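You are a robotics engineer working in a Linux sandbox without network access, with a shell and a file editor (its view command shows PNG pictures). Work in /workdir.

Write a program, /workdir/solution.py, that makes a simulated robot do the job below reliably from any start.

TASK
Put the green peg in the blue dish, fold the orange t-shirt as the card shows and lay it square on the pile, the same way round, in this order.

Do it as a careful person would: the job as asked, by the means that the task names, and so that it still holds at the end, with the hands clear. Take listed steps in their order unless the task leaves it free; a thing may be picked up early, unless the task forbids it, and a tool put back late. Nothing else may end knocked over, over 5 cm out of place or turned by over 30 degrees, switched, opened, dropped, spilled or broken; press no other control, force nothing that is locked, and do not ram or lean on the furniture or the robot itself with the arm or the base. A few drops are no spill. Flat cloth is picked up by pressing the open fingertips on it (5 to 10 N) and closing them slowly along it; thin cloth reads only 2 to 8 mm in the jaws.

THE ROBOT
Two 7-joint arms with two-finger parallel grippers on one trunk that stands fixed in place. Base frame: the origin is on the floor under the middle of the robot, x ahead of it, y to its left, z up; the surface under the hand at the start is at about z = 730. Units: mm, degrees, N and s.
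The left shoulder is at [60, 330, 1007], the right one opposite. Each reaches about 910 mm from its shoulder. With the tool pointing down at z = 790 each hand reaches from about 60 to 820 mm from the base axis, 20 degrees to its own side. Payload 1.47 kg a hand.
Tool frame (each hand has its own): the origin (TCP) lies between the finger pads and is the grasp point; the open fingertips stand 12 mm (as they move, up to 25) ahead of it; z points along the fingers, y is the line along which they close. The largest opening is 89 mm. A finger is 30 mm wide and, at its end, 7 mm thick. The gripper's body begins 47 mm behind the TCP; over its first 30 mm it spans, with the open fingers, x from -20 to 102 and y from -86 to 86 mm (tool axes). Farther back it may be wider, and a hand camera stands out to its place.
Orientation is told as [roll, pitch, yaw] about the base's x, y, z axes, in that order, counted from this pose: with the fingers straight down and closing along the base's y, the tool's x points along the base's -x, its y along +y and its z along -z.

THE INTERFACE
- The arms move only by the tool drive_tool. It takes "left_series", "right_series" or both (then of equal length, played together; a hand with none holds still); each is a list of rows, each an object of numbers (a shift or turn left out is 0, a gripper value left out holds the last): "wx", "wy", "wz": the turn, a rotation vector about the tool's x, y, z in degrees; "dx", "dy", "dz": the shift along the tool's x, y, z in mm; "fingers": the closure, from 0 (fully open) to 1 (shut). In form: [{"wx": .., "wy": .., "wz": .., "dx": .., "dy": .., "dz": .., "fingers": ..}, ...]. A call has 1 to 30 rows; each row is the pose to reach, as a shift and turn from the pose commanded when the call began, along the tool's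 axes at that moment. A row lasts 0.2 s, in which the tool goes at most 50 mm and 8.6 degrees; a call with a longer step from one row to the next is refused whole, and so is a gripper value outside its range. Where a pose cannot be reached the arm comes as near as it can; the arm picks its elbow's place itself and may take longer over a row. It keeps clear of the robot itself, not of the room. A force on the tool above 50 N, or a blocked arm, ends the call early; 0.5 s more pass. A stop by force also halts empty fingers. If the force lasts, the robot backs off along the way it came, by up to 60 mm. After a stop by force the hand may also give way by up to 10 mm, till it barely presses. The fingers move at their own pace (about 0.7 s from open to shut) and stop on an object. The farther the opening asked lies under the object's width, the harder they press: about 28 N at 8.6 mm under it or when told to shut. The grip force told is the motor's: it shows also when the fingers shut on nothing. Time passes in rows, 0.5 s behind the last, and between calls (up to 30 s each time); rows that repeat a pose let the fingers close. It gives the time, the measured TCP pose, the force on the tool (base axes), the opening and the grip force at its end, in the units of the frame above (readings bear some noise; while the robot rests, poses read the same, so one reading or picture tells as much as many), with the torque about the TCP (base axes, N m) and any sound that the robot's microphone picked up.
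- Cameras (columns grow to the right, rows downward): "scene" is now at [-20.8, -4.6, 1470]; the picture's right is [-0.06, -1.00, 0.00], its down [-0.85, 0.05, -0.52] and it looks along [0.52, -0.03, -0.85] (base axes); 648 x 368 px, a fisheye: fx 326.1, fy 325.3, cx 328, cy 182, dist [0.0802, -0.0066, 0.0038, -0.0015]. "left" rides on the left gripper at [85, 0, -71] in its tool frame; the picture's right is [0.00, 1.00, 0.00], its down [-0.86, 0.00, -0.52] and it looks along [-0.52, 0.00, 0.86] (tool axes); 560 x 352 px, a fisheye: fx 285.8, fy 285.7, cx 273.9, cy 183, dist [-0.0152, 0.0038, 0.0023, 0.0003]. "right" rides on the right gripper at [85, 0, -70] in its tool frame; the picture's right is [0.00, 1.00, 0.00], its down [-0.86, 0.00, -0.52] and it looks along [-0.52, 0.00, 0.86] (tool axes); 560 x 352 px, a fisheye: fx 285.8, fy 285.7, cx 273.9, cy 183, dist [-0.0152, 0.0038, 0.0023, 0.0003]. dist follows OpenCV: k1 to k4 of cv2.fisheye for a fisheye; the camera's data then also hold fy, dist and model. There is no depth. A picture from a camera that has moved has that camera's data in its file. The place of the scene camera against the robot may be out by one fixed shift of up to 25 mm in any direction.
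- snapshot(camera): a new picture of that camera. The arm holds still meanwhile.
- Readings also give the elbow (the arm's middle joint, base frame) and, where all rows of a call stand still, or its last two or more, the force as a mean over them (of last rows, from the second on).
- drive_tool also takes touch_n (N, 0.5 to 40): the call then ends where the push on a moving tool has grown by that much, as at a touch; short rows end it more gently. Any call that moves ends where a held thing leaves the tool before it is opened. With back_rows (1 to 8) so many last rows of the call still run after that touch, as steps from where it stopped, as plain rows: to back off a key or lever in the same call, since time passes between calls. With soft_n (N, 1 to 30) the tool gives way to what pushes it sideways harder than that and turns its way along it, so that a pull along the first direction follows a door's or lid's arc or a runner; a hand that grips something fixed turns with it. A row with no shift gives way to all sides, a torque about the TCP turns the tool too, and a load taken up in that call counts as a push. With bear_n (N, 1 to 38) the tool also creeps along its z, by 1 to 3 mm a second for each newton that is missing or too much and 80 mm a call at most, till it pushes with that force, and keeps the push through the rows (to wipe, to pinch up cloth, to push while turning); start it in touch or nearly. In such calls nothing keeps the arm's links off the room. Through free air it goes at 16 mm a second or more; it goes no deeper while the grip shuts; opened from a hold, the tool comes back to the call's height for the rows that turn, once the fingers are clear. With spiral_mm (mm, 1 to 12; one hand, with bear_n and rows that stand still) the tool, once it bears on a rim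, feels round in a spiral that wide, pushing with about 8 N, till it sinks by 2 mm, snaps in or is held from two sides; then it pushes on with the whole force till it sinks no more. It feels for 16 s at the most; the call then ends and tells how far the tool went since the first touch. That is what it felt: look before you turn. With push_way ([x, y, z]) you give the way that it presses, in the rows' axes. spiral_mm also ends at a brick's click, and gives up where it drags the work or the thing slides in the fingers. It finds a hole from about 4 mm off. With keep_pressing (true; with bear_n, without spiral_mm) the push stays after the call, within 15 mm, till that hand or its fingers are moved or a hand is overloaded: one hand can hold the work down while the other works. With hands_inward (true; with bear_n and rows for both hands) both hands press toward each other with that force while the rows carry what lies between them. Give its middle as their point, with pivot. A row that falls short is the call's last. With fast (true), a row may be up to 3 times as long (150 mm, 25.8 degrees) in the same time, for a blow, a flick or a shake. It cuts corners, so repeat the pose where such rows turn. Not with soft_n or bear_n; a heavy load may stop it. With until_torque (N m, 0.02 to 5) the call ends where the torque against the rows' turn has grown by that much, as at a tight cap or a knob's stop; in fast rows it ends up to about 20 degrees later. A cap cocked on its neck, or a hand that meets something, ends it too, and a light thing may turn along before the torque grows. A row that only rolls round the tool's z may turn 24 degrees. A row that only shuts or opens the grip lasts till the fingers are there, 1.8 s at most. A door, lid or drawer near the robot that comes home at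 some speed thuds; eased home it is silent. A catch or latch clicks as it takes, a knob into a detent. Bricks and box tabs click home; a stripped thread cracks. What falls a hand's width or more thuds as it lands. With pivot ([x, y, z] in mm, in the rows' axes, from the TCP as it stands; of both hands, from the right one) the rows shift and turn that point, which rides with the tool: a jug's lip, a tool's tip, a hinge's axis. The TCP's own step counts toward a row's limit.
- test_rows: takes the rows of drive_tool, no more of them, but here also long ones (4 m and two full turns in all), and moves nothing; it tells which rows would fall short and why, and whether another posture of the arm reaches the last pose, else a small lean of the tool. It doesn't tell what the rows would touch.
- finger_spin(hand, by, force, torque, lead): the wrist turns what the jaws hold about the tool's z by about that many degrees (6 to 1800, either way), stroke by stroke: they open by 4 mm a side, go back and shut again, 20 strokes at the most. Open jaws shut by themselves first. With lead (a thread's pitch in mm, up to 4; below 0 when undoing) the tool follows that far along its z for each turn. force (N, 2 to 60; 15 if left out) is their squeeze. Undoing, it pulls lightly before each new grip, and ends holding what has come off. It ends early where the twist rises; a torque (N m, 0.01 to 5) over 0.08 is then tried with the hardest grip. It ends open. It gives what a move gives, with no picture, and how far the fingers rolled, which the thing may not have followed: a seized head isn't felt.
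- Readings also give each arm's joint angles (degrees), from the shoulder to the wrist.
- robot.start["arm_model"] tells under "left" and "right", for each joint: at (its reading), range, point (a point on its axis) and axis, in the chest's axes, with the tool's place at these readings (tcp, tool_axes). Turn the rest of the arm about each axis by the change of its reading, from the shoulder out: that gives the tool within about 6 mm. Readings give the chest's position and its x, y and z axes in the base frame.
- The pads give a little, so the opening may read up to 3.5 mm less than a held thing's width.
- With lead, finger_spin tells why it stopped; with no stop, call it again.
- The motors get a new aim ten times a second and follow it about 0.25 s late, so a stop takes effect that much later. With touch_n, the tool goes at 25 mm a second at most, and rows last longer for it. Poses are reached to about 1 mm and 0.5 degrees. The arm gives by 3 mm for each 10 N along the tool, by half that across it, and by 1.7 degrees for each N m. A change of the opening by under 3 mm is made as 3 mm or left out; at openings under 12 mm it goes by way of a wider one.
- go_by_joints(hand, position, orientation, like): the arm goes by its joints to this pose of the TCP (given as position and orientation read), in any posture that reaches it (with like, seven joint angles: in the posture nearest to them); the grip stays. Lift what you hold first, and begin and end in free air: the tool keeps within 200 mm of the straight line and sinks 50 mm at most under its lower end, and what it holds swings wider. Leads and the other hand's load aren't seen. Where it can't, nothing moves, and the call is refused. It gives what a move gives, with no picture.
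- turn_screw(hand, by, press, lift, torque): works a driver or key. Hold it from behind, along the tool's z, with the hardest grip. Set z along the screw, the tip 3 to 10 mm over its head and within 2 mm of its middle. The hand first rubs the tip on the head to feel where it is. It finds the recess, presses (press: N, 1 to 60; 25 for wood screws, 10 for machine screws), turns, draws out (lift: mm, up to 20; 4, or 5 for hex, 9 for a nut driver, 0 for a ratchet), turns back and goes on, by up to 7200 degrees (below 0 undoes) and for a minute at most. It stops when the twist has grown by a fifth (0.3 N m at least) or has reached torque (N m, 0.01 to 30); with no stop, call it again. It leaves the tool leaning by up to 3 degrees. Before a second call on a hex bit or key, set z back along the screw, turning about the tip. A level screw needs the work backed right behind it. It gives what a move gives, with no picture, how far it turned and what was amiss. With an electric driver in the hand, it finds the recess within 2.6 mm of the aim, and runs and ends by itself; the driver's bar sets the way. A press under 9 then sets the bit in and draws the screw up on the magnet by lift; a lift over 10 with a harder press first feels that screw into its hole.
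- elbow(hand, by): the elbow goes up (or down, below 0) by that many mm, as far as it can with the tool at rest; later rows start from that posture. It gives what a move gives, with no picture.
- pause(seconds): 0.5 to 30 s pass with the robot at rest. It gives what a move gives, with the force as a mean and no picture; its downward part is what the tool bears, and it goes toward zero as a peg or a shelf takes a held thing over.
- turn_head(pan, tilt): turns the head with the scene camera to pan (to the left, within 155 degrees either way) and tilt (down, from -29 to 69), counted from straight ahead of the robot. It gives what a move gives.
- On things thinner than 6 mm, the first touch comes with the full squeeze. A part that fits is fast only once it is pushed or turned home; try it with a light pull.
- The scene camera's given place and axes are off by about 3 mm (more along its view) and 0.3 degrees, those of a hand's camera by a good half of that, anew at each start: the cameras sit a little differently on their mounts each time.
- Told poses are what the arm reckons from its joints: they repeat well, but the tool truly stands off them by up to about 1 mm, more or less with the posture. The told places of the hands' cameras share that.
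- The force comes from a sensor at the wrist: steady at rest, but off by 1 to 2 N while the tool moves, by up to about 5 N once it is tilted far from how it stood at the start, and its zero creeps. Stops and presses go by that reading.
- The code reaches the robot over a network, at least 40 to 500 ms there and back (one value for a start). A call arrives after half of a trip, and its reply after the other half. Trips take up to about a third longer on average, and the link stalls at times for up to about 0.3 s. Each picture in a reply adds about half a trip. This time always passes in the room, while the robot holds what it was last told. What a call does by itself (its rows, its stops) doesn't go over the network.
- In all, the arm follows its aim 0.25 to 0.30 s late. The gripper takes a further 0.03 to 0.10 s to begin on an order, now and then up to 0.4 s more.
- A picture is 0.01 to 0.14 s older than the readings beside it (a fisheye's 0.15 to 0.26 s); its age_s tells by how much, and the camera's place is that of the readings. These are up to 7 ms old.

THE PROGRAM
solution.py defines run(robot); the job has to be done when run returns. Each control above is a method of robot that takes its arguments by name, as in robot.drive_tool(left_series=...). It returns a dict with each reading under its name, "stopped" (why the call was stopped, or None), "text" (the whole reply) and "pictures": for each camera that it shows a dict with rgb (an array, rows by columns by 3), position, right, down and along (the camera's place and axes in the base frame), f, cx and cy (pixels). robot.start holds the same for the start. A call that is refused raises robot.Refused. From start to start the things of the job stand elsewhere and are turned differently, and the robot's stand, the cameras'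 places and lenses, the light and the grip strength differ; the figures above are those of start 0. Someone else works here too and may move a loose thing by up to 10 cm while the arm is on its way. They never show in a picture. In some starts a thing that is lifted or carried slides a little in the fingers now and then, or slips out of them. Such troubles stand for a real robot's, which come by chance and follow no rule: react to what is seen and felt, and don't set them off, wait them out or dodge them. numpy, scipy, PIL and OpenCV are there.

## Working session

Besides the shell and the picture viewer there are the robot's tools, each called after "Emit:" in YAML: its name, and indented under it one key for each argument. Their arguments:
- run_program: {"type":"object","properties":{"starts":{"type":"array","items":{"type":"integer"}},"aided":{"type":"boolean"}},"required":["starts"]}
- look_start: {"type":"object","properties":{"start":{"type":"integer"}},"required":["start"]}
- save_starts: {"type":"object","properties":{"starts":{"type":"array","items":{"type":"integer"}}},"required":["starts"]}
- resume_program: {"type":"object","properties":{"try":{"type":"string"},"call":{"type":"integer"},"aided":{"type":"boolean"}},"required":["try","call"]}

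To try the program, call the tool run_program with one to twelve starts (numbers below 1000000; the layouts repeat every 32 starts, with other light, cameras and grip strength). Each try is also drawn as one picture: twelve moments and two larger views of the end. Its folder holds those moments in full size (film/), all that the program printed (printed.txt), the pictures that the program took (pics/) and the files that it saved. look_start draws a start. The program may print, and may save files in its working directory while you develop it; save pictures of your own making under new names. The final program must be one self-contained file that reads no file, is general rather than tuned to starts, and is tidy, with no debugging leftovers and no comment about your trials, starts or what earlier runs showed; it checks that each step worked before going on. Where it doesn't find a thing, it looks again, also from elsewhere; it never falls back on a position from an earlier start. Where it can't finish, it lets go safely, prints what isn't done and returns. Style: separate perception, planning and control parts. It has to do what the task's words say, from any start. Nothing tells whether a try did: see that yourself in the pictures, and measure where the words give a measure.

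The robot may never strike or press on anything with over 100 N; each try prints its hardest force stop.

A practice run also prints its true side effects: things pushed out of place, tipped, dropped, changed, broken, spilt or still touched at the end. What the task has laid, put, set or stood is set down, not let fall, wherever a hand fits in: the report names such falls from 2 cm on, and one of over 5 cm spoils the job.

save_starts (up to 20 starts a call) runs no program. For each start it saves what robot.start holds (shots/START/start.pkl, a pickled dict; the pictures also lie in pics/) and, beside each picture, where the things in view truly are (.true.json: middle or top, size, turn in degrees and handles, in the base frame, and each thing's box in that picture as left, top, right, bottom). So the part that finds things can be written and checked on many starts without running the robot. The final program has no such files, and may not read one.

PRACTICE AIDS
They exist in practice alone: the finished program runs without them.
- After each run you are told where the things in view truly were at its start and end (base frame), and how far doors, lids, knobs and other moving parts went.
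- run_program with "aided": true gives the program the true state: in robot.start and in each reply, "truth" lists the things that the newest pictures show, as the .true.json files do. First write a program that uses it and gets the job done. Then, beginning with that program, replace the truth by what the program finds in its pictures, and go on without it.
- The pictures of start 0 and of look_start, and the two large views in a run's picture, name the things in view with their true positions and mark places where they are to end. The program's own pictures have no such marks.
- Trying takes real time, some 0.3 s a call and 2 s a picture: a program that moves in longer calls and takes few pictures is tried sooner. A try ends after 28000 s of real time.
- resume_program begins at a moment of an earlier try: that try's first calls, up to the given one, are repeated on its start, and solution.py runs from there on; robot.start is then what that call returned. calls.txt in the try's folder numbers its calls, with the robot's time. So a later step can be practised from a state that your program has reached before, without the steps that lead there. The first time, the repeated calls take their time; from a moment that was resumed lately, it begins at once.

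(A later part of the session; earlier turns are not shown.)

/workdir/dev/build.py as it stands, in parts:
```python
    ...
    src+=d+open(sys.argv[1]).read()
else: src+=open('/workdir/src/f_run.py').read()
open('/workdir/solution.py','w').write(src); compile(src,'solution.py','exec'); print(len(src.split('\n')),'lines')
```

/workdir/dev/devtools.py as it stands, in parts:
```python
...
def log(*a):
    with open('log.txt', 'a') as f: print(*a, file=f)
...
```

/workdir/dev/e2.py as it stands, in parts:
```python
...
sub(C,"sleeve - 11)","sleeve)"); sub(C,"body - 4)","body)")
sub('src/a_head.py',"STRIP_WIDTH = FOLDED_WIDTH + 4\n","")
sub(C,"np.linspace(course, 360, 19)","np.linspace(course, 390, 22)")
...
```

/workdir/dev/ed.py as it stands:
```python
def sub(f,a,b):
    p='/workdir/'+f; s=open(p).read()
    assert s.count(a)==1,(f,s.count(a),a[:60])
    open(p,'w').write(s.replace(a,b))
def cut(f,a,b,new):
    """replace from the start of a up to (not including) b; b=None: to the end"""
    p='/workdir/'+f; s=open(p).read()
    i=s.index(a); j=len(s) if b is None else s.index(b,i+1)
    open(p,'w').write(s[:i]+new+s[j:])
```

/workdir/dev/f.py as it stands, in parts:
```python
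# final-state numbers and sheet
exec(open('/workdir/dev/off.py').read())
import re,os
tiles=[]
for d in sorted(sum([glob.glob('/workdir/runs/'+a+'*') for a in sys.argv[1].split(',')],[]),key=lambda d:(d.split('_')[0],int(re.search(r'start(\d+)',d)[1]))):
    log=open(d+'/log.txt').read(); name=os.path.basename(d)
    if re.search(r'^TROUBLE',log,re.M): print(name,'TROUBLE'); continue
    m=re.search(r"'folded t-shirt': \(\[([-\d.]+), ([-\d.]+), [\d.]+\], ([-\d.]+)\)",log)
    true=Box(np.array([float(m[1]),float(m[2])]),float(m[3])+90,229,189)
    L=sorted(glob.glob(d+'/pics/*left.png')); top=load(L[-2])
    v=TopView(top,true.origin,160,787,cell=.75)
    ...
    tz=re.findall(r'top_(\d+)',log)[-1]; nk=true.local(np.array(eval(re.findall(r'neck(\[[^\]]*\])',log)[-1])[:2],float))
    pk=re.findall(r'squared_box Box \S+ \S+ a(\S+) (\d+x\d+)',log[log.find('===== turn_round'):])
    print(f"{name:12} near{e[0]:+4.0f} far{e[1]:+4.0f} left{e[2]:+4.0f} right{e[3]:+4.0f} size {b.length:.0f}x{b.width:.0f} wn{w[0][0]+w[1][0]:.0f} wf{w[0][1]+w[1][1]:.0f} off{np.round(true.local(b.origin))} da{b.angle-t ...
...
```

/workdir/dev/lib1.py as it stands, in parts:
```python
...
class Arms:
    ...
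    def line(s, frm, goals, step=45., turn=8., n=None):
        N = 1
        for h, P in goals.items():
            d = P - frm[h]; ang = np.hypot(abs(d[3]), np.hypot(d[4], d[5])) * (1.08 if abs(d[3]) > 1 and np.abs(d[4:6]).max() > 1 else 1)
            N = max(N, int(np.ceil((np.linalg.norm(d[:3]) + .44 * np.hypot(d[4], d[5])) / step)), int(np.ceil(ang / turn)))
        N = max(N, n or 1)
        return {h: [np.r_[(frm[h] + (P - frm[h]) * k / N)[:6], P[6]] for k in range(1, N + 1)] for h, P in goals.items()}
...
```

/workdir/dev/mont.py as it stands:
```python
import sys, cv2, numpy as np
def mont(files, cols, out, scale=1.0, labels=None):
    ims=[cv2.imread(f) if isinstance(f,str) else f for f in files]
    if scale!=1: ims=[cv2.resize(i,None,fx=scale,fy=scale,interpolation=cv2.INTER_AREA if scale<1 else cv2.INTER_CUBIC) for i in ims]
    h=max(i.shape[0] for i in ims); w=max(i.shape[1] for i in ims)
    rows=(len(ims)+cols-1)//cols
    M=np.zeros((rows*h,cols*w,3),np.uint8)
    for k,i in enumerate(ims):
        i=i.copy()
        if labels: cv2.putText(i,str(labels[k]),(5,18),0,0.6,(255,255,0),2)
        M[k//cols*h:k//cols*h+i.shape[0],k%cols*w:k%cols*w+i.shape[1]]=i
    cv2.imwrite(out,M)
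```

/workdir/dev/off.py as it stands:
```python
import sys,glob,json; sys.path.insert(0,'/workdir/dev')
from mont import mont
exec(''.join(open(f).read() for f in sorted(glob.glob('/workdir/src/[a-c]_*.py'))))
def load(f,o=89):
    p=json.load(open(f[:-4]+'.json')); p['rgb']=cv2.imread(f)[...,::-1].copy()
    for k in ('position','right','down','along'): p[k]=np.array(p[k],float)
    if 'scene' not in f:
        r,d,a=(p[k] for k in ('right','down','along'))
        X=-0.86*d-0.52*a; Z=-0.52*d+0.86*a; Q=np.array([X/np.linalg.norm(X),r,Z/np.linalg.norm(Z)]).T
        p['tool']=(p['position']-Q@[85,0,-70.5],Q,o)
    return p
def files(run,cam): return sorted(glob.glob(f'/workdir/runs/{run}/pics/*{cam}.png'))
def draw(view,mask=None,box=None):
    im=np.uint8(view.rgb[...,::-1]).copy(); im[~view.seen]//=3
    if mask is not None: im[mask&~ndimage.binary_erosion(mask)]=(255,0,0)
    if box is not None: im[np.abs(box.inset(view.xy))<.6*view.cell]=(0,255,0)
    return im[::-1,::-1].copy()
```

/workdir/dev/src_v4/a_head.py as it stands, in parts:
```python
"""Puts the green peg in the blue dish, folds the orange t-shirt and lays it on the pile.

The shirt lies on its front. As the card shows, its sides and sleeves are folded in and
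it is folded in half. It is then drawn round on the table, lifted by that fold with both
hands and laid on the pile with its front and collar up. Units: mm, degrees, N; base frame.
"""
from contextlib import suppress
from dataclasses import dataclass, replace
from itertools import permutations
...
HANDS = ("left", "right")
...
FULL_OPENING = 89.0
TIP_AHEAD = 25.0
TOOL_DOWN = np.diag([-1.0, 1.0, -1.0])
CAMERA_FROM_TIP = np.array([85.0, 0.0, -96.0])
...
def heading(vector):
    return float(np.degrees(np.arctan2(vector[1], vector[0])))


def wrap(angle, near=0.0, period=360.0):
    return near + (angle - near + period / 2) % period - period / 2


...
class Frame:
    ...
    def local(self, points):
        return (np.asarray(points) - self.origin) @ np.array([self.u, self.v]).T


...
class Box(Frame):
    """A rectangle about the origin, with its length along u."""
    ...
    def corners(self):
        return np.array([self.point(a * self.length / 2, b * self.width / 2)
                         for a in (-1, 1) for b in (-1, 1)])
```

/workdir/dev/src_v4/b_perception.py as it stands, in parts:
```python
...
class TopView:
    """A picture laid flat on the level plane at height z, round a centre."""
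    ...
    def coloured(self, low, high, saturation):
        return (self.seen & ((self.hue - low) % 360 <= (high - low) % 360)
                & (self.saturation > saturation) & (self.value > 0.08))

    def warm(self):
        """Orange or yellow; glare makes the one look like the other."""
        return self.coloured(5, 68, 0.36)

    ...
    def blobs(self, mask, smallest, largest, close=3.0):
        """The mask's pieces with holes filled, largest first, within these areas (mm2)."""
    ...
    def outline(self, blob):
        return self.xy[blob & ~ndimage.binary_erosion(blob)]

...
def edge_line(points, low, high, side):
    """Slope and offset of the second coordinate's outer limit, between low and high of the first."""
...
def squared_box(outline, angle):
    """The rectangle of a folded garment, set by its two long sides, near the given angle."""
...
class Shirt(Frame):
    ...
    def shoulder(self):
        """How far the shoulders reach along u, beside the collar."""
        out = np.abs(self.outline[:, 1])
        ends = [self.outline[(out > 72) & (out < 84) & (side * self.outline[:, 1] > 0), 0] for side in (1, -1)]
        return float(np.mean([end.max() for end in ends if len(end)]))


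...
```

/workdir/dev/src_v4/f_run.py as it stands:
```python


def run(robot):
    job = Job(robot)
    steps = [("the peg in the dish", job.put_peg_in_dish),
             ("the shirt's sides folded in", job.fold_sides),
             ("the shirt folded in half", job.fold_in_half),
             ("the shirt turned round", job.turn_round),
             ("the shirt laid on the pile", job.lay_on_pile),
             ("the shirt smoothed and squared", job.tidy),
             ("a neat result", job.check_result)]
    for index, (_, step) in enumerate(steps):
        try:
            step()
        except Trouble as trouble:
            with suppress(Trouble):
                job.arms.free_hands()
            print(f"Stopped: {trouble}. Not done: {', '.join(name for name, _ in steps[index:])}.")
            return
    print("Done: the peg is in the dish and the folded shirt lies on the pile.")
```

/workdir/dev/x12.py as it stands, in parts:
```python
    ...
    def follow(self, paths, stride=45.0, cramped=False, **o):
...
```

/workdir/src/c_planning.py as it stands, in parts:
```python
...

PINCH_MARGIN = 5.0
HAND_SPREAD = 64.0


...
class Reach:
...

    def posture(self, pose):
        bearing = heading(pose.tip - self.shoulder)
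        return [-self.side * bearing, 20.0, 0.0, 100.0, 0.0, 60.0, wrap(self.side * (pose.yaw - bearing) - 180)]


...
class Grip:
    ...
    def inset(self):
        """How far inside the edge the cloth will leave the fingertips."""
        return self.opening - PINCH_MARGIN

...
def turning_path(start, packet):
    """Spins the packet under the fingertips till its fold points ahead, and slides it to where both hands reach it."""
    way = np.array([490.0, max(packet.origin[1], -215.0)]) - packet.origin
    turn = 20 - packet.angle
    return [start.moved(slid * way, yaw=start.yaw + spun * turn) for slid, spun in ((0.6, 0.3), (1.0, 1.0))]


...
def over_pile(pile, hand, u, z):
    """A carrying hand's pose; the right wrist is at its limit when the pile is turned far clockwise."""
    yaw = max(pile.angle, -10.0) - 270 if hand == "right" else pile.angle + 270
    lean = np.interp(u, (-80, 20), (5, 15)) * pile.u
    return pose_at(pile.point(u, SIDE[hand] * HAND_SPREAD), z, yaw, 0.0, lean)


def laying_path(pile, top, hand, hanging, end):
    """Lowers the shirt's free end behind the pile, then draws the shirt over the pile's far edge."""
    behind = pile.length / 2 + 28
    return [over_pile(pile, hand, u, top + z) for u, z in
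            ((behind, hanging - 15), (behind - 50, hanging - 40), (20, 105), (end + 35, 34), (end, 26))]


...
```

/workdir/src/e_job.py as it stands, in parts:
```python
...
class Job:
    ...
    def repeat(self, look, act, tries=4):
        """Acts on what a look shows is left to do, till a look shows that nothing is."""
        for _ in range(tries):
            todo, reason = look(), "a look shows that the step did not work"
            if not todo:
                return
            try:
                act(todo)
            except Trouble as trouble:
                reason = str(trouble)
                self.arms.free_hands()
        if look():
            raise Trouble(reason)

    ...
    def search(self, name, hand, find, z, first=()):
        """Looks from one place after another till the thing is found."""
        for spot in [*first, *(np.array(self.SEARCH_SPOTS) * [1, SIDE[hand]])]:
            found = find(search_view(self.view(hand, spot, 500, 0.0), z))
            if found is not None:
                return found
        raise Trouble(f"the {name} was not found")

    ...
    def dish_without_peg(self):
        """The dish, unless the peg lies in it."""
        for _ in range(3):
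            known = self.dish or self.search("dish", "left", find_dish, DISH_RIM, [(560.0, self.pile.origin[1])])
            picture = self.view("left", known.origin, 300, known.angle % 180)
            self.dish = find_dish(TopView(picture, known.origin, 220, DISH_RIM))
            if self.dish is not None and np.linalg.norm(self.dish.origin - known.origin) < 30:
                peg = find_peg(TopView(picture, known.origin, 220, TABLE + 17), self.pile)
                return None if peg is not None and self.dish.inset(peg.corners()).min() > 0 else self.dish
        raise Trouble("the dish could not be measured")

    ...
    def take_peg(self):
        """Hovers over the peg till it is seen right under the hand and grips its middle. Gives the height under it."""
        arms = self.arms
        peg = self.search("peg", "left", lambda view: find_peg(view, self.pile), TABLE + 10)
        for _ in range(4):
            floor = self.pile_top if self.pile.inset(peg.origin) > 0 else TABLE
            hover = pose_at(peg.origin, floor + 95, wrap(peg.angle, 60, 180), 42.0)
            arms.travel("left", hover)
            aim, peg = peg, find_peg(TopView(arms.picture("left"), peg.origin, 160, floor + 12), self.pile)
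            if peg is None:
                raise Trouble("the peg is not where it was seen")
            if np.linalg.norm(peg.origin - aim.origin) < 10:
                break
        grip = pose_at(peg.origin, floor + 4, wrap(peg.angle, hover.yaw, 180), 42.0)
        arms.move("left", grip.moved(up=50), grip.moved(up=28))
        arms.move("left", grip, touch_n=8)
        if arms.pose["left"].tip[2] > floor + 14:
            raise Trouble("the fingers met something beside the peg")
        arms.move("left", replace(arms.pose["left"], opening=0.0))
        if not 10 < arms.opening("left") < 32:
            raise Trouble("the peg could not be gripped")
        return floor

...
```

View /workdir/dev/m1.png

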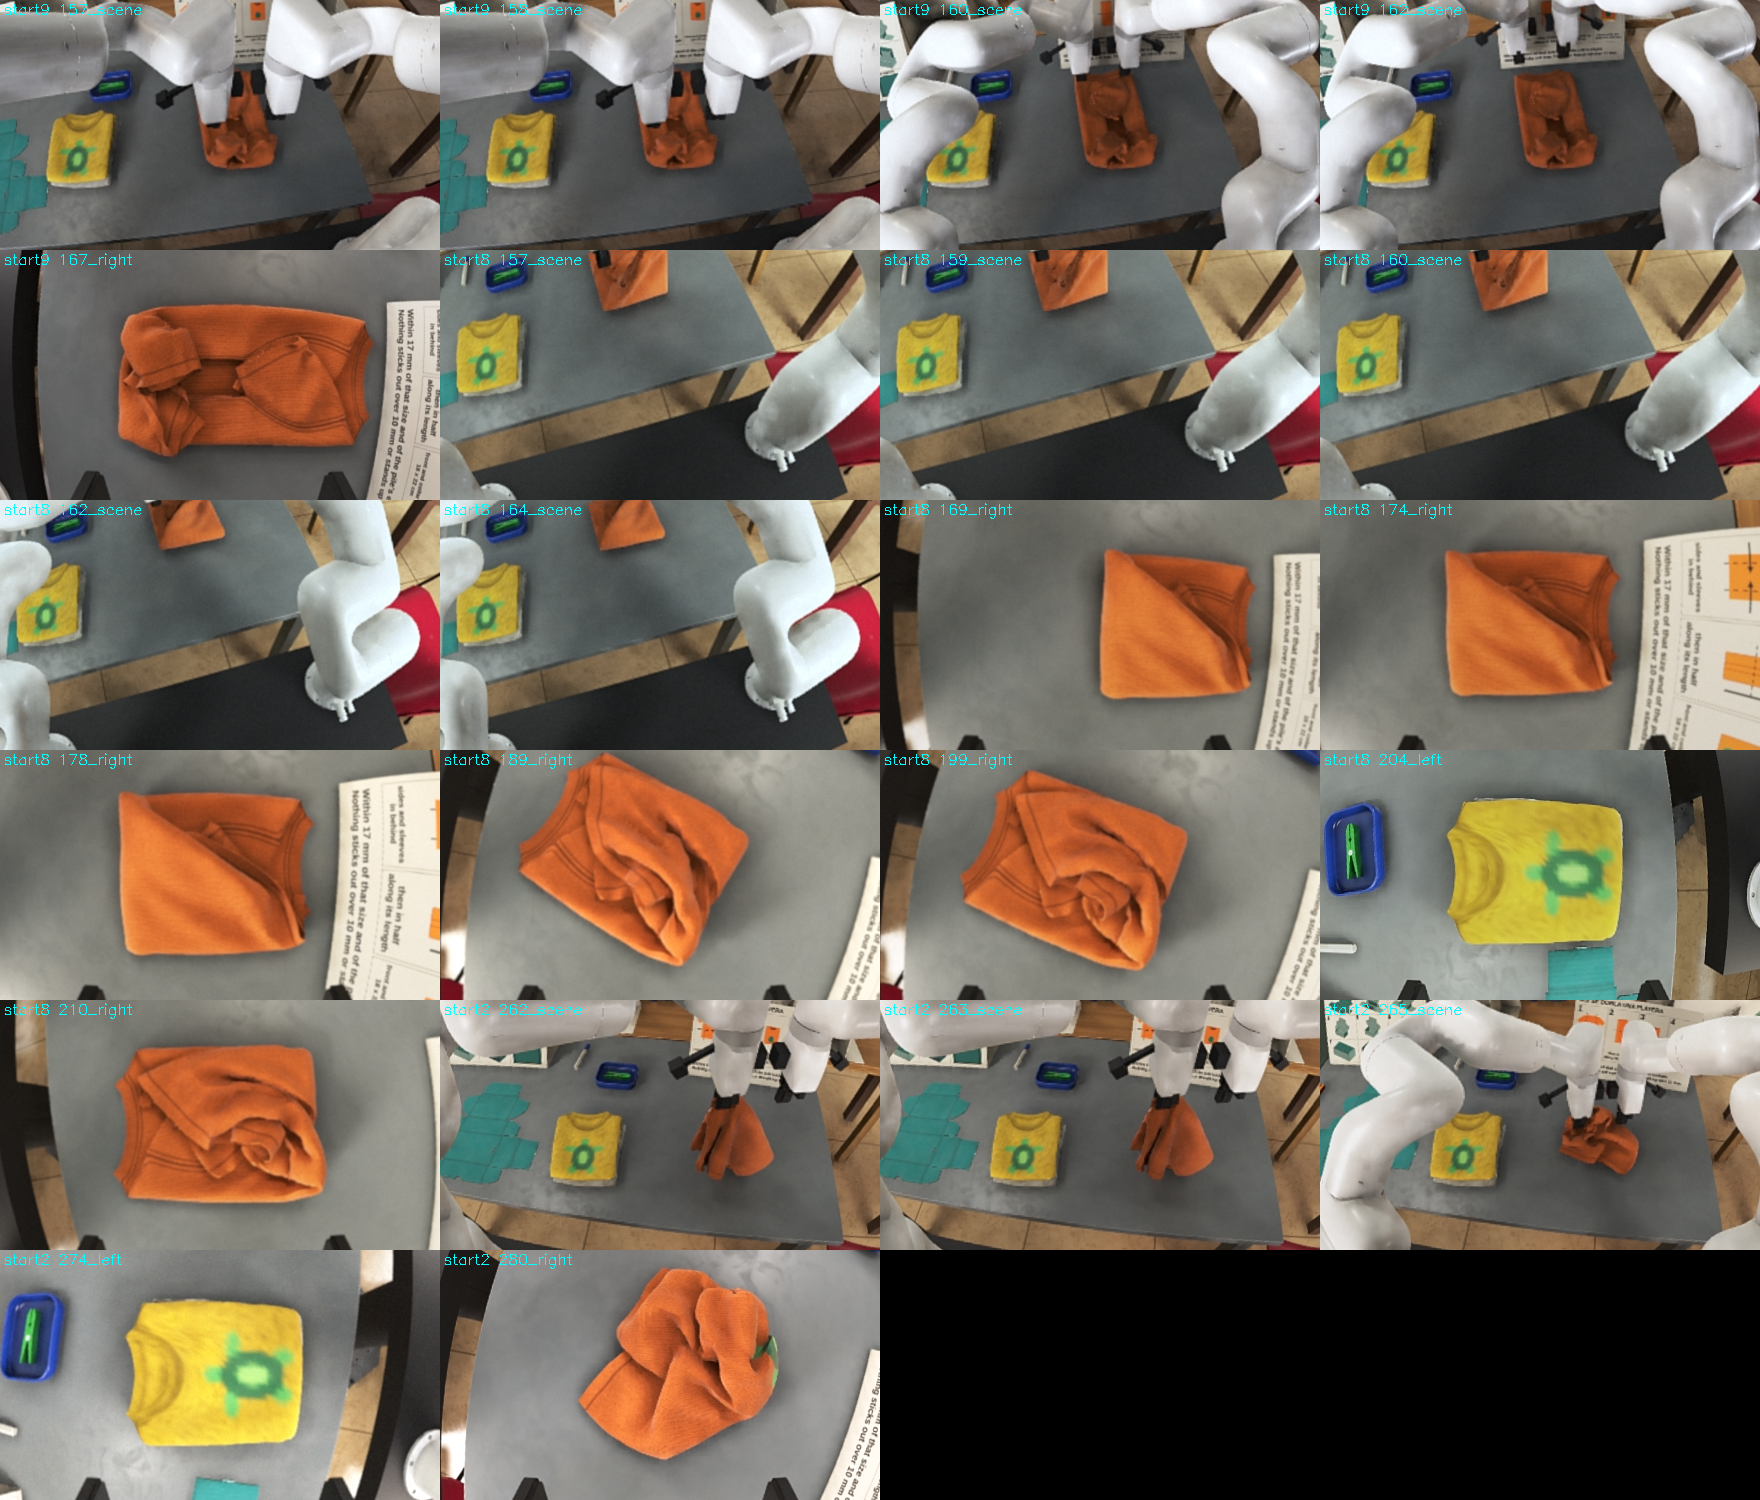

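```bash
cd /workdir && sed -n 38,72p runs/028_start2/log.txt | cut -c1-230; ls runs/028_start2 runs/028_start2/film; sed -n 173,256p runs/028_start0/log.txt | grep "   > " | cut -c1-200
```

```text
33 take_peg t=48.9 w=62 | L [474.2,87.0,733.6] ln[0,0] F[0,0,0] o19.4 g28 J[14,23,16,126,-12,32,-168]
34 carry_peg t=50.7 w=64 | L [535.8,106.9,775.6] ln[0,0] F[0,0,0] o19.4 g28 J[9,25,17,115,-11,42,-175]
35 carry_peg t=52.6 w=67 | L [536.1,107.0,776.0] ln[0,0] F[0,0,0] o39.6 g0 J[9,25,17,115,-11,42,-175]
36 carry_peg t=54.2 w=70 | L [536.1,107.0,776.0] ln[0,0] F[0,0,0] o0.0 g23 J[9,25,17,115,-11,42,-175]
INJECTED slip carry_peg ['left']
37 snap scene cent[536,-115,732] top_737 own_[[304,-282,732],[305,51,732],[651,137,733],[651,-368,733]] lies1.0 neck[739,-115,732]
RAISED injected slip
38 let_go/free_hands t=56.7 w=75 | L [536.1,106.3,836.3] ln[0,0] F[0,0,0] o29.9 g0 J[4,19,23,112,-10,50,-176]
39 withdraw/free_hands t=59.8 w=78 | L [429.5,380.2,999.9] ln[0,0] F[0,0,0] o88.9 g0 J[-15,-20,6,128,2,73,-145] | R [430.3,-379.9,1000.0] ln[0,0] F[0,0,0] o88.9 g0 J[50,-32,-46,127,-24,78,-121]
40 travel/view* t=62.2 w=82 | L [727.9,273.0,930.3] ln[0,-19] F[0,0,0] o88.9 g0 J[-13,45,20,58,5,78,-90]
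41 travel/view t=63.5 w=84 | L [728.0,273.1,910.8] ln[0,-19] F[0,-1,0] o88.9 g0 J[-13,46,20,60,5,76,-90]
43 snap left 
   > find_dish Box [728.0, 224.5] a-90.0 131x101 
   > find_peg Box [544.1, 107.7] a-32.1 84x33 
44 travel/view t=67.0 w=91 | L [727.8,272.7,930.3] ln[0,0] F[0,0,0] o88.9 g0 J[-2,45,13,54,-9,81,-81]
45 travel/view* t=69.6 w=94 | L [469.2,200.0,1111.2] ln[-19,0] F[0,0,-1] o88.9 g0 J[-13,12,33,74,0,113,-160]
46 travel/view t=70.9 w=95 | L [469.4,200.0,1111.2] ln[-19,0] F[0,0,-1] o88.9 g0 J[-13,12,33,74,0,113,-160]
48 snap left 
   > find_peg Box [536.7, 105.9] a-29.8 72x24 
49 travel/take_peg* t=80.3 w=109 | L [537.0,105.8,929.5] ln[0,0] F[0,0,0] o88.9 g0 J[28,12,-3,105,1,64,175]
50 travel/take_peg t=82.0 w=112 | L [536.3,106.5,824.5] ln[0,0] F[0,0,0] o41.8 g0 J[28,19,-3,113,2,48,174]
52 snap left 
   > find_peg Box [542.3, 104.2] a-30.2 86x21 
53 take_peg t=85.1 w=117 | L [543.3,104.4,762.3] ln[0,0] F[0,0,0] o41.8 g0 J[28,26,-3,114,2,40,173]
54 take_peg t=87.1 w=119 | L [542.8,103.8,734.0] ln[0,0] F[0,0,0] o41.8 g0 J[30,30,-5,114,4,36,172]
55 take_peg t=88.6 w=123 | L [542.6,104.1,734.0] ln[0,0] F[0,0,0] o20.2 g28 J[30,30,-5,114,4,36,172]
56 carry_peg t=92.0 w=130 | L [615.9,153.7,776.0] ln[0,0] F[0,0,0] o20.2 g28 J[72,86,-92,94,86,92,175] left hand out of reach, approached as far as the arm can: row 9 (row 9: joint 7 at its end
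RAISED a move was cut short: out of reach
57 set_down/free_hands t=94.5 w=134 | L [615.5,151.3,755.8] ln[0,0] F[0,0,0] o20.2 g28 J[72,87,-90,94,87,90,175]
58 set_down/free_hands t=97.3 w=147 | L [616.0,151.1,733.7] ln[0,0] F[0,0,2] o20.2 g28 J[72,89,-89,94,89,89,175]
59 let_go/free_hands t=99.4 w=160 | L [615.4,151.9,792.3] ln[0,0] F[0,0,0] o35.6 g0 J[72,86,-95,94,86,95,176]
60 withdraw/free_hands t=102.1 w=163 | L [429.9,380.2,998.9] ln[0,0] F[-1,0,-1] o88.9 g0 J[72,76,-126,122,57,111,164] | R [430.3,-379.7,1000.1] ln[0,0] F[0,0,0] o88.9 g0 J[51,-33,-47,127,-24,78,-120]
61 travel/view* t=108.0 w=172 | L [727.8,273.0,930.0] ln[0,-19] F[0,0,0] o88.9 g0 J[-13,45,20,58,4,78,-89]
62 travel/view t=109.3 w=174 | L [728.2,273.5,911.2] ln[0,-19] F[0,0,0] o88.9 g0 J[-14,46,20,60,4,76,-90]
64 snap left cent[536,-115,732] top_737 own_[[304,-282,732],[305,51,732],[651,137,732],[651,-368,733]] lies1.0 neck[739,-115,732]
runs/028_start2:
calls.txt
film
film.png
log.txt
pics
printed.txt
solution.py

runs/028_start2/film:
00_0s.png
01_36s.png
02_65s.png
03_108s.png
04_153s.png
05_201s.png
06_251s.png
07_321s.png
08_419s.png
09_429s.png
10_510s.png
11_588s.png
   > measure_shirt Shirt [298.6, -172.4] a3.3 L449 left[95, 92]..[91, 85] right[-95, -93]..[-93, -93] tips[271, 92][325, -94] sh434 
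   > find_edge [300.3, -108.3] from [294.9, -108.6]
   > find_edge [306.1, -236.2] from [302.3, -236.3]
   > set_on_edges l:d215,o36 r:d217,o38 
   > squared_box Box [642.6, -155.0] a-178.0 221x184 
   > squared_box Box [486.1, -150.8] a16.0 220x183 
   > squared_box Box [465.3, 161.8] a-3.7 223x180 
   > find_pile Box [465.3, 161.8] a-3.7 223x180 
   > squared_box Box [486.1, -151.0] a16.0 220x183 
   > find_edge [575.2, -58.9] from [574.0, -59.3]
   > find_edge [611.4, -181.7] from [609.3, -182.3]
   > set_on_edges l:d-0,o37 r:d0,o37 
   > squared_box Box [463.6, 167.2] a-3.3 224x181 
   > pile_beside_shirt Box [462.9, 167.2] a-3.3 223x180 
   > squared_box Box [440.5, 167.7] a-3.4 178x180 
   > pile_beside_shirt Box [462.8, 166.4] a-3.4 223x180 
```

```bash
cd /workdir && python3 dev/f.py 027; cat dev/e6.py | head -60; for d in runs/027* runs/028_start3; do echo $d; sed -n '/===== fold_in_half/,$p' $d/log.txt | grep -m1 "measure_shirt" | cut -c1-200; done
```

```text
027_start71  near  -0 far  +4 left +11 right  +4 size 224x178 wn172 wf184 off[1. 7.] da+5.8 out5 top803 neck[101.  14.] pk['218x179', '218x178']
027_start101 near  +7 far +11 left  +1 right  +4 size 232x178 wn176 wf181 off[8. 2.] da+2.1 out3 top801 neck[109.   2.] pk['215x178', '217x177']
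027_start134 near  -2 far  -4 left  -3 right  +3 size 227x179 wn176 wf181 off[-3.  0.] da-0.1 out3 top802 neck[92.  5.] pk['227x178', '222x177']
027_start169 near  +7 far  +7 left  +2 right  +4 size 228x175 wn176 wf173 off[7. 2.] da+1.7 out6 top805 neck[102.   9.] pk['215x181', '215x180']
027_start207 near  +6 far  +6 left  -1 right  +2 size 228x179 wn174 wf185 off[ 6. -1.] da+1.2 out3 top805 neck[106.  -3.] pk['218x178', '220x176']
027_start242 near  -1 far  +0 left  -8 right  -4 size 229x177 wn176 wf179 off[-2. -5.] da+2.2 out2 top805 neck[97.  3.] pk['223x179', '223x178']
027_start272 near  +6 far  +5 left  -0 right +12 size 227x173 wn172 wf173 off[5. 5.] da+0.1 out3 top807 neck[102.   8.] pk['217x175', '217x175']
027_start289 near  +4 far  +1 left  -4 right  +2 size 229x175 wn174 wf176 off[3. 0.] da-2.1 out4 top804 neck[101.   3.] pk['226x179', '223x177']
exec(open('/workdir/dev/ed.py').read())
sub('src/c_planning.py','SIDE[hand] * HAND_SPREAD + 3)','SIDE[hand] * HAND_SPREAD)')
sub('src/c_planning.py','(36, -3, 36)','(36, 1, 36)')
sub('src/e_job.py','FOLDED_WIDTH + 1)','FOLDED_WIDTH + 3)')
sub('src/e_job.py','''        for _ in range(3):
            shirt = self.locate_laid_shirt()
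            if np.linalg.norm(shirt.origin - pile.origin) < 8 and abs(wrap(shirt.angle - pile.angle)) < 4:
                break
''','''        aim = replace(pile, origin=pile.point(-3, 0))
        for _ in range(3):
            shirt = self.locate_laid_shirt()
            if np.linalg.norm(shirt.origin - aim.origin) < 6 and abs(wrap(shirt.angle - aim.angle)) < 2.5:
                break
''')
sub('src/e_job.py','squaring_path(start, shirt, pile)','squaring_path(start, shirt, aim)')
cut('src/e_job.py','        arms.follow({hand: lifting_path(','        end = self.packet.length','''        lifts = {hand: [arms.pose[hand], *lifting_path(arms.pose[hand], grip, height)] for hand, grip in grips.items()}
        try:
            arms.follow(lifts, stride=30)
            self.hang_behind_pile(height)
        except Trouble:
            arms.follow({hand: way_back(path, arms.pose[hand]) for hand, path in lifts.items()}, stride=25)
            raise
''')
sub('src/e_job.py','    def tidy(self):','''    def hang_behind_pile(self, height):
        """Brings the hanging shirt behind the pile, and follows the pile if that has been moved."""
        arms = self.arms
        for _ in range(2):
            known = self.pile
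            arms.follow({hand: [over_pile(known, hand, known.length / 2 + 28, height)] for hand in HANDS}, stride=28)
            seen = pile_beside_shirt(TopView(arms.picture("left"), known.origin, 240, self.pile_top - 3), known)
            if np.linalg.norm(seen.origin - known.origin) < 15:
                break
            self.pile = seen
        if not arms.hold(HANDS):
            raise Trouble("the folded shirt has slipped from a hand")

    def tidy(self):''')
sub('src/e_job.py','- hanging - 3\n','- hanging - 5\n')
sub('src/c_planning.py','def over_pile(','''def way_back(lift, pose):
    """The lift in reverse, from the height that the hand has come to."""
    return [lift[0], *(step for step in lift[1:] if step.tip[2] < pose.tip[2] + 10)][::-1]


def over_pile(''')
runs/027_start101
   > measure_shirt Shirt [250.7, -169.9] a0.5 L444 left[91, 92]..[92, 91] right[-91, -92]..[-91, -92] tips[317, 92][321, -92] sh430 
runs/027_start134
   > measure_shirt Shirt [248.3, -117.2] a-0.2 L448 left[87, 90]..[90, 88] right[-86, -90]..[-91, -90] tips[305, 90][319, -91] sh435 
runs/027_start169
   > measure_shirt Shirt [252.0, -119.5] a0.7 L446 left[89, 94]..[93, 88] right[-89, -94]..[-93, -94] tips[290, 93][311, -95] sh432 
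runs/027_start207
   > measure_shirt Shirt [300.2, -122.2] a0.5 L446 left[88, 90]..[89, 86] right[-87, -91]..[-91, -92] tips[286, 90][323, -92] sh432 
runs/027_start242
   > measure_shirt Shirt [299.2, -118.5] a0.1 L449 left[89, 92]..[92, 88] right[-88, -92]..[-92, -89] tips[300, 91][305, -92] sh435 
runs/027_start272
   > measure_shirt Shirt [250.7, -184.8] a1.4 L448 left[86, 90]..[89, 83] right[-86, -90]..[-90, -92] tips[260, 89][331, -92] sh435 
runs/027_start289
   > measure_shirt Shirt [297.7, -117.7] a0.0 L448 left[87, 90]..[90, 88] right[-87, -90]..[-90, -94] tips[319, 90][354, -93] sh434 
runs/027_start71
   > measure_shirt Shirt [250.0, -185.7] a1.3 L447 left[91, 91]..[91, 89] right[-91, -91]..[-90, -92] tips[308, 91][324, -92] sh433 
runs/028_start3
   > measure_shirt Shirt [253.2, -154.9] a-0.7 L442 left[92, 90]..[91, 91] right[-92, -90]..[-90, -90] tips[321, 92][322, -91] sh429 
```

View /workdir/dev/m1.png

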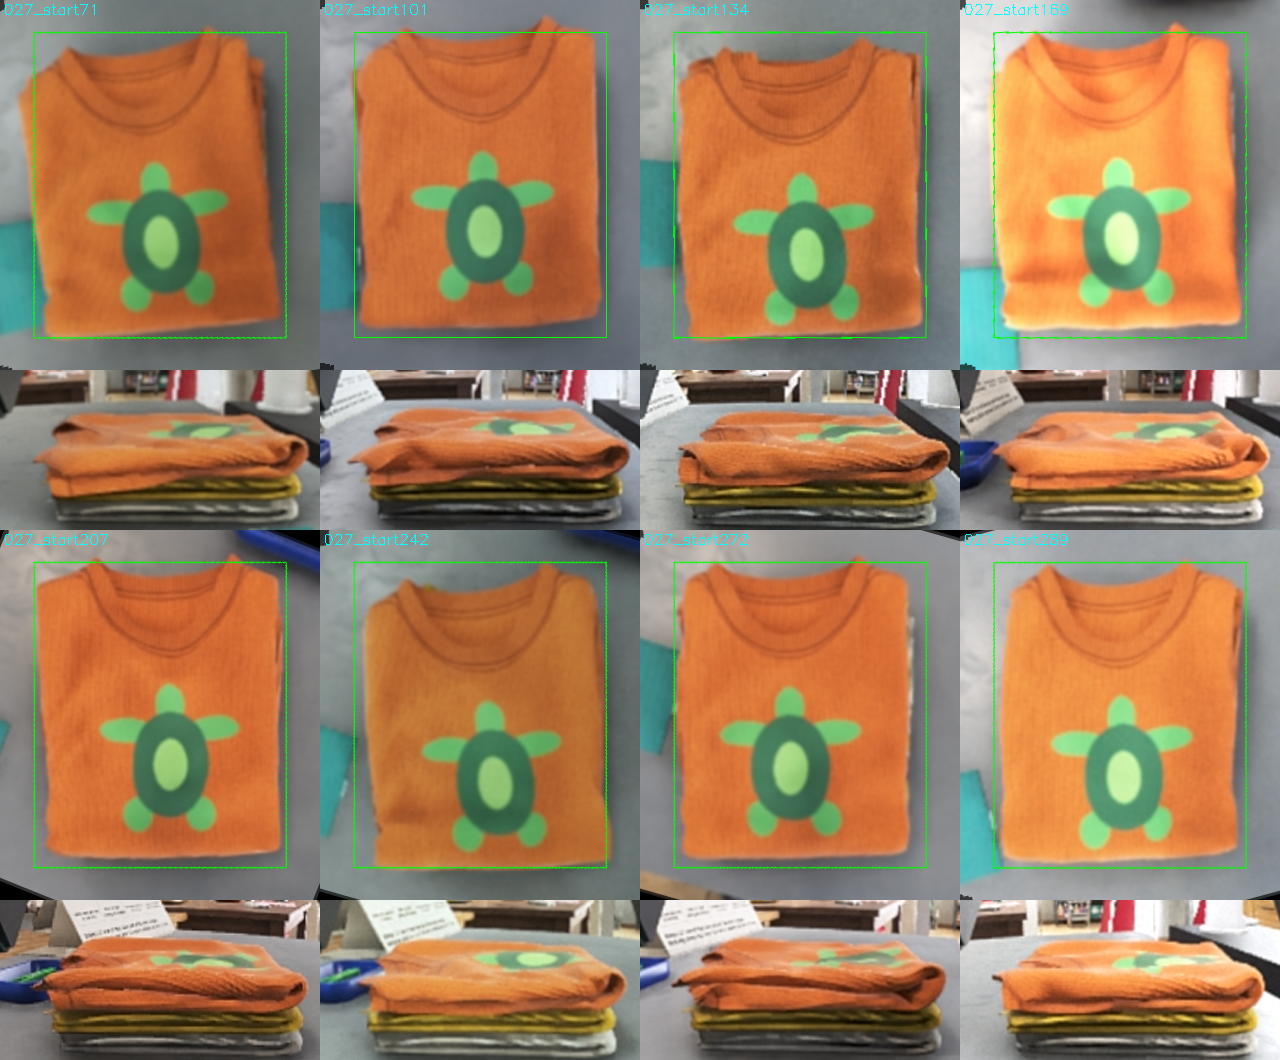

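```bash
cd /workdir && cp -r src dev/src_v5 && cat > dev/e7.py <<'E'
exec(open('/workdir/dev/ed.py').read())
cut('src/a_head.py','"""Puts the green','from contextlib','''"""Puts the green peg in the blue dish, folds the orange t-shirt and lays it on the pile.

The shirt lies on its front. As the card shows, its sides and sleeves are folded in and it is
folded in half. It is then spun round on the table under the fingertips, lifted by that fold
with both hands and laid on the pile with its front and collar up, where it is squared and
smoothed. Units are mm, degrees and N, in the base frame.
"""
''')
sub('src/a_head.py','TIP_AHEAD = 25.0\n','TIP_AHEAD = 25.0  # from the TCP to the ends of the shut fingers\n')
sub('src/c_planning.py','''PINCH_MARGIN = 5.0
HAND_SPREAD = 64.0
''','''PINCH_MARGIN = 5.0  # how far outside the cloth's edge the scooping finger lands
HAND_SPREAD = 64.0  # from the shirt's middle line to each of two hands that hold one edge
BEHIND_PILE = 28.0  # from the pile's far edge to the shirt that hangs behind it
SHARED_AHEAD, SHARED_RIGHT = 490.0, 215.0  # both hands reach a packet this far ahead and at most this far right
''')
sub('src/c_planning.py','np.array([490.0, max(packet.origin[1], -215.0)])','np.array([SHARED_AHEAD, max(packet.origin[1], -SHARED_RIGHT)])')
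sub('src/c_planning.py','behind = pile.length / 2 + 28','behind = pile.length / 2 + BEHIND_PILE')
sub('src/c_planning.py','(36, 1, 36)','(36, -1, 36)')
sub('src/c_planning.py','''    def posture(self, pose):
''','''    def free_yaw(self, line):
        """Of the two yaws along a line, the one that keeps the wrist's last joint away from its ends."""
        return wrap(line.angle, heading(line.origin - self.shoulder[:2]) + 105 * self.side, 180)

    def posture(self, pose):
        """Rough joint angles for the pose, with the elbow up."""
''')
sub('src/e_job.py','wrap(peg.angle, 60, 180), 42.0)','arms.reach["left"].free_yaw(peg), 42.0)')
sub('src/e_job.py','FOLDED_WIDTH + 3)','FOLDED_WIDTH + 1)')
sub('src/e_job.py','peg.corners()).min() > 0 else','peg.corners()).min() > 2 else')
sub('src/e_job.py','''            known = self.pile
            arms.follow({hand: [over_pile(known, hand, known.length / 2 + 28, height)] for hand in HANDS}, stride=28)
''','''            known, behind = self.pile, self.pile.length / 2 + BEHIND_PILE
            arms.follow({hand: [over_pile(known, hand, behind, height)] for hand in HANDS}, stride=28)
''')
sub('src/f_run.py','except Trouble as trouble:','except (Trouble, ValueError) as trouble:')
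E
python3 dev/e7.py && python3 dev/build.py dev/x1.py && awk 'length>120{print FILENAME": "FNR": "length}' src/*.py; grep -h "'green peg'" runs/*/log.txt | grep -o "'green peg': ([^)]*)" | sort | uniq | head -40
```

```text
1120 lines
'green peg': ([281.0, 38.0, 738.0], 15.0)
'green peg': ([282.0, 92.0, 738.0], 14.0)
'green peg': ([301.0, 59.0, 738.0], 30.0)
'green peg': ([317.0, -29.0, 738.0], 18.0)
'green peg': ([317.0, 24.0, 738.0], 13.0)
'green peg': ([322.0, 33.0, 738.0], 22.0)
'green peg': ([323.0, 105.0, 738.0], -3.0)
'green peg': ([325.0, -17.0, 738.0], 17.0)
'green peg': ([327.0, 39.0, 738.0], -6.0)
'green peg': ([342.0, 72.0, 738.0], -3.0)
'green peg': ([357.0, 73.0, 738.0], 27.0)
'green peg': ([376.0, 121.0, 738.0], 16.0)
'green peg': ([403.0, -17.0, 738.0], 1.0)
'green peg': ([421.0, -6.0, 738.0], -26.0)
'green peg': ([424.0, 9.0, 738.0], -29.0)
'green peg': ([442.0, 103.0, 738.0], -24.0)
'green peg': ([444.0, 135.0, 738.0], 8.0)
'green peg': ([446.0, 104.0, 738.0], 24.0)
'green peg': ([447.0, 50.0, 738.0], 24.0)
'green peg': ([474.0, 86.0, 738.0], -27.0)
```

```bash
cd /workdir && cat > dev/g.py <<'E'
# final-state numbers and sheet, also for unaided runs (pile truth by layout)
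exec(open('/workdir/dev/off.py').read())
import re,os,json
PILE={}
for f in glob.glob('/workdir/runs/*/log.txt'):
    m=re.search(r"'folded t-shirt': \(\[([-\d.]+), ([-\d.]+), [\d.]+\], ([-\d.]+)\)",open(f).read())
    if m: PILE[int(re.search(r'start(\d+)',f)[1])%32]=[float(x) for x in m.groups()]
if os.path.exists('/workdir/dev/piles.json'): PILE.update({int(k):v for k,v in json.load(open('/workdir/dev/piles.json')).items()})
tiles=[]
for d in sorted(sum([glob.glob('/workdir/runs/'+a+'*') for a in sys.argv[1].split(',')],[]),key=lambda d:(d.split('_')[0],int(re.search(r'start(\d+)',d)[1]))):
    name=os.path.basename(d); dev=os.path.exists(d+'/log.txt'); log=open(d+'/log.txt').read() if dev else ''
    if 'Done:' not in open(d+'/printed.txt').read(): print(name,'NOT DONE'); continue
    x,y,a=PILE[int(re.search(r'start(\d+)',d)[1])%32]
    true=Box(np.array([x,y]),a+90,229,189)
    L=sorted(glob.glob(d+'/pics/*left.png'))
    top=next(p for p in map(load,L[::-1]) if p['position'][2]>1080 and np.linalg.norm(np.array(p['position'][:2])-true.origin)<40)
    v=TopView(top,true.origin,160,787,cell=.75)
    h=np.median(v.hue[v.warm()&(true.inset(v.xy)>20)])
    blob=v.blobs(v.coloured(0,h+11,.36),15000,1e5)[0]; out=v.outline(blob); loc=true.local(out)
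    b=squared_box(out,true.angle); bl=b.local(out)
    e=[loc[:,0].min()+114.5,loc[:,0].max()-114.5,loc[:,1].max()-94.5,loc[:,1].min()+94.5]
    w=[np.polyval(edge_line(bl,-90,90,s),[-85,85])*s for s in (1,-1)]
    pk=re.findall(r'squared_box Box \S+ \S+ a(\S+) (\d+x\d+)',log[log.find('===== turn_round'):])
    print(f"{name:13} near{e[0]:+4.0f} far{e[1]:+4.0f} left{e[2]:+4.0f} right{e[3]:+4.0f} size {b.length:.0f}x{b.width:.0f} span{np.ptp(bl[:,1]):.0f} wn{w[0][0]+w[1][0]:.0f} wf{w[0][1]+w[1][1]:.0f} off{np.round(true.local(b.origin))} da{b.angle-true.angle:+.1f} out{-b.inset(out).min():.0f} pk{[p[1] for p in pk[:2]]}", *re.findall(r'RAISED (.*)',log))
    im=draw(v,None,true); c=im.shape[0]/2
    t=cv2.warpAffine(im,cv2.getRotationMatrix2D((c,c),-true.angle,1),im.shape[:2])[int(c)-185:int(c)+185,int(c)-160:int(c)+160]
    if dev:
        s=cv2.rotate(cv2.imread(L[-1]),cv2.ROTATE_180)[90:200,170:390]; t=np.vstack([t,cv2.resize(s,(320,160),interpolation=cv2.INTER_CUBIC)])
    t=t.copy(); cv2.putText(t,name,(3,14),0,.5,(255,255,0),1); tiles.append(t)
n=int(os.environ.get('C',4))
while len(tiles)%n: tiles.append(tiles[0]*0)
cv2.imwrite('/workdir/dev/m1.png',np.vstack([np.hstack(tiles[i:i+n]) for i in range(0,len(tiles),n)]))
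E
python3 dev/g.py 028_start3
```

```text
028_start3    near  -2 far  +0 left  +2 right  -2 size 230x185 span193 wn178 wf192 off[-1. -1.] da+0.6 out5 pk['218x182', '218x180'] injected slip
```

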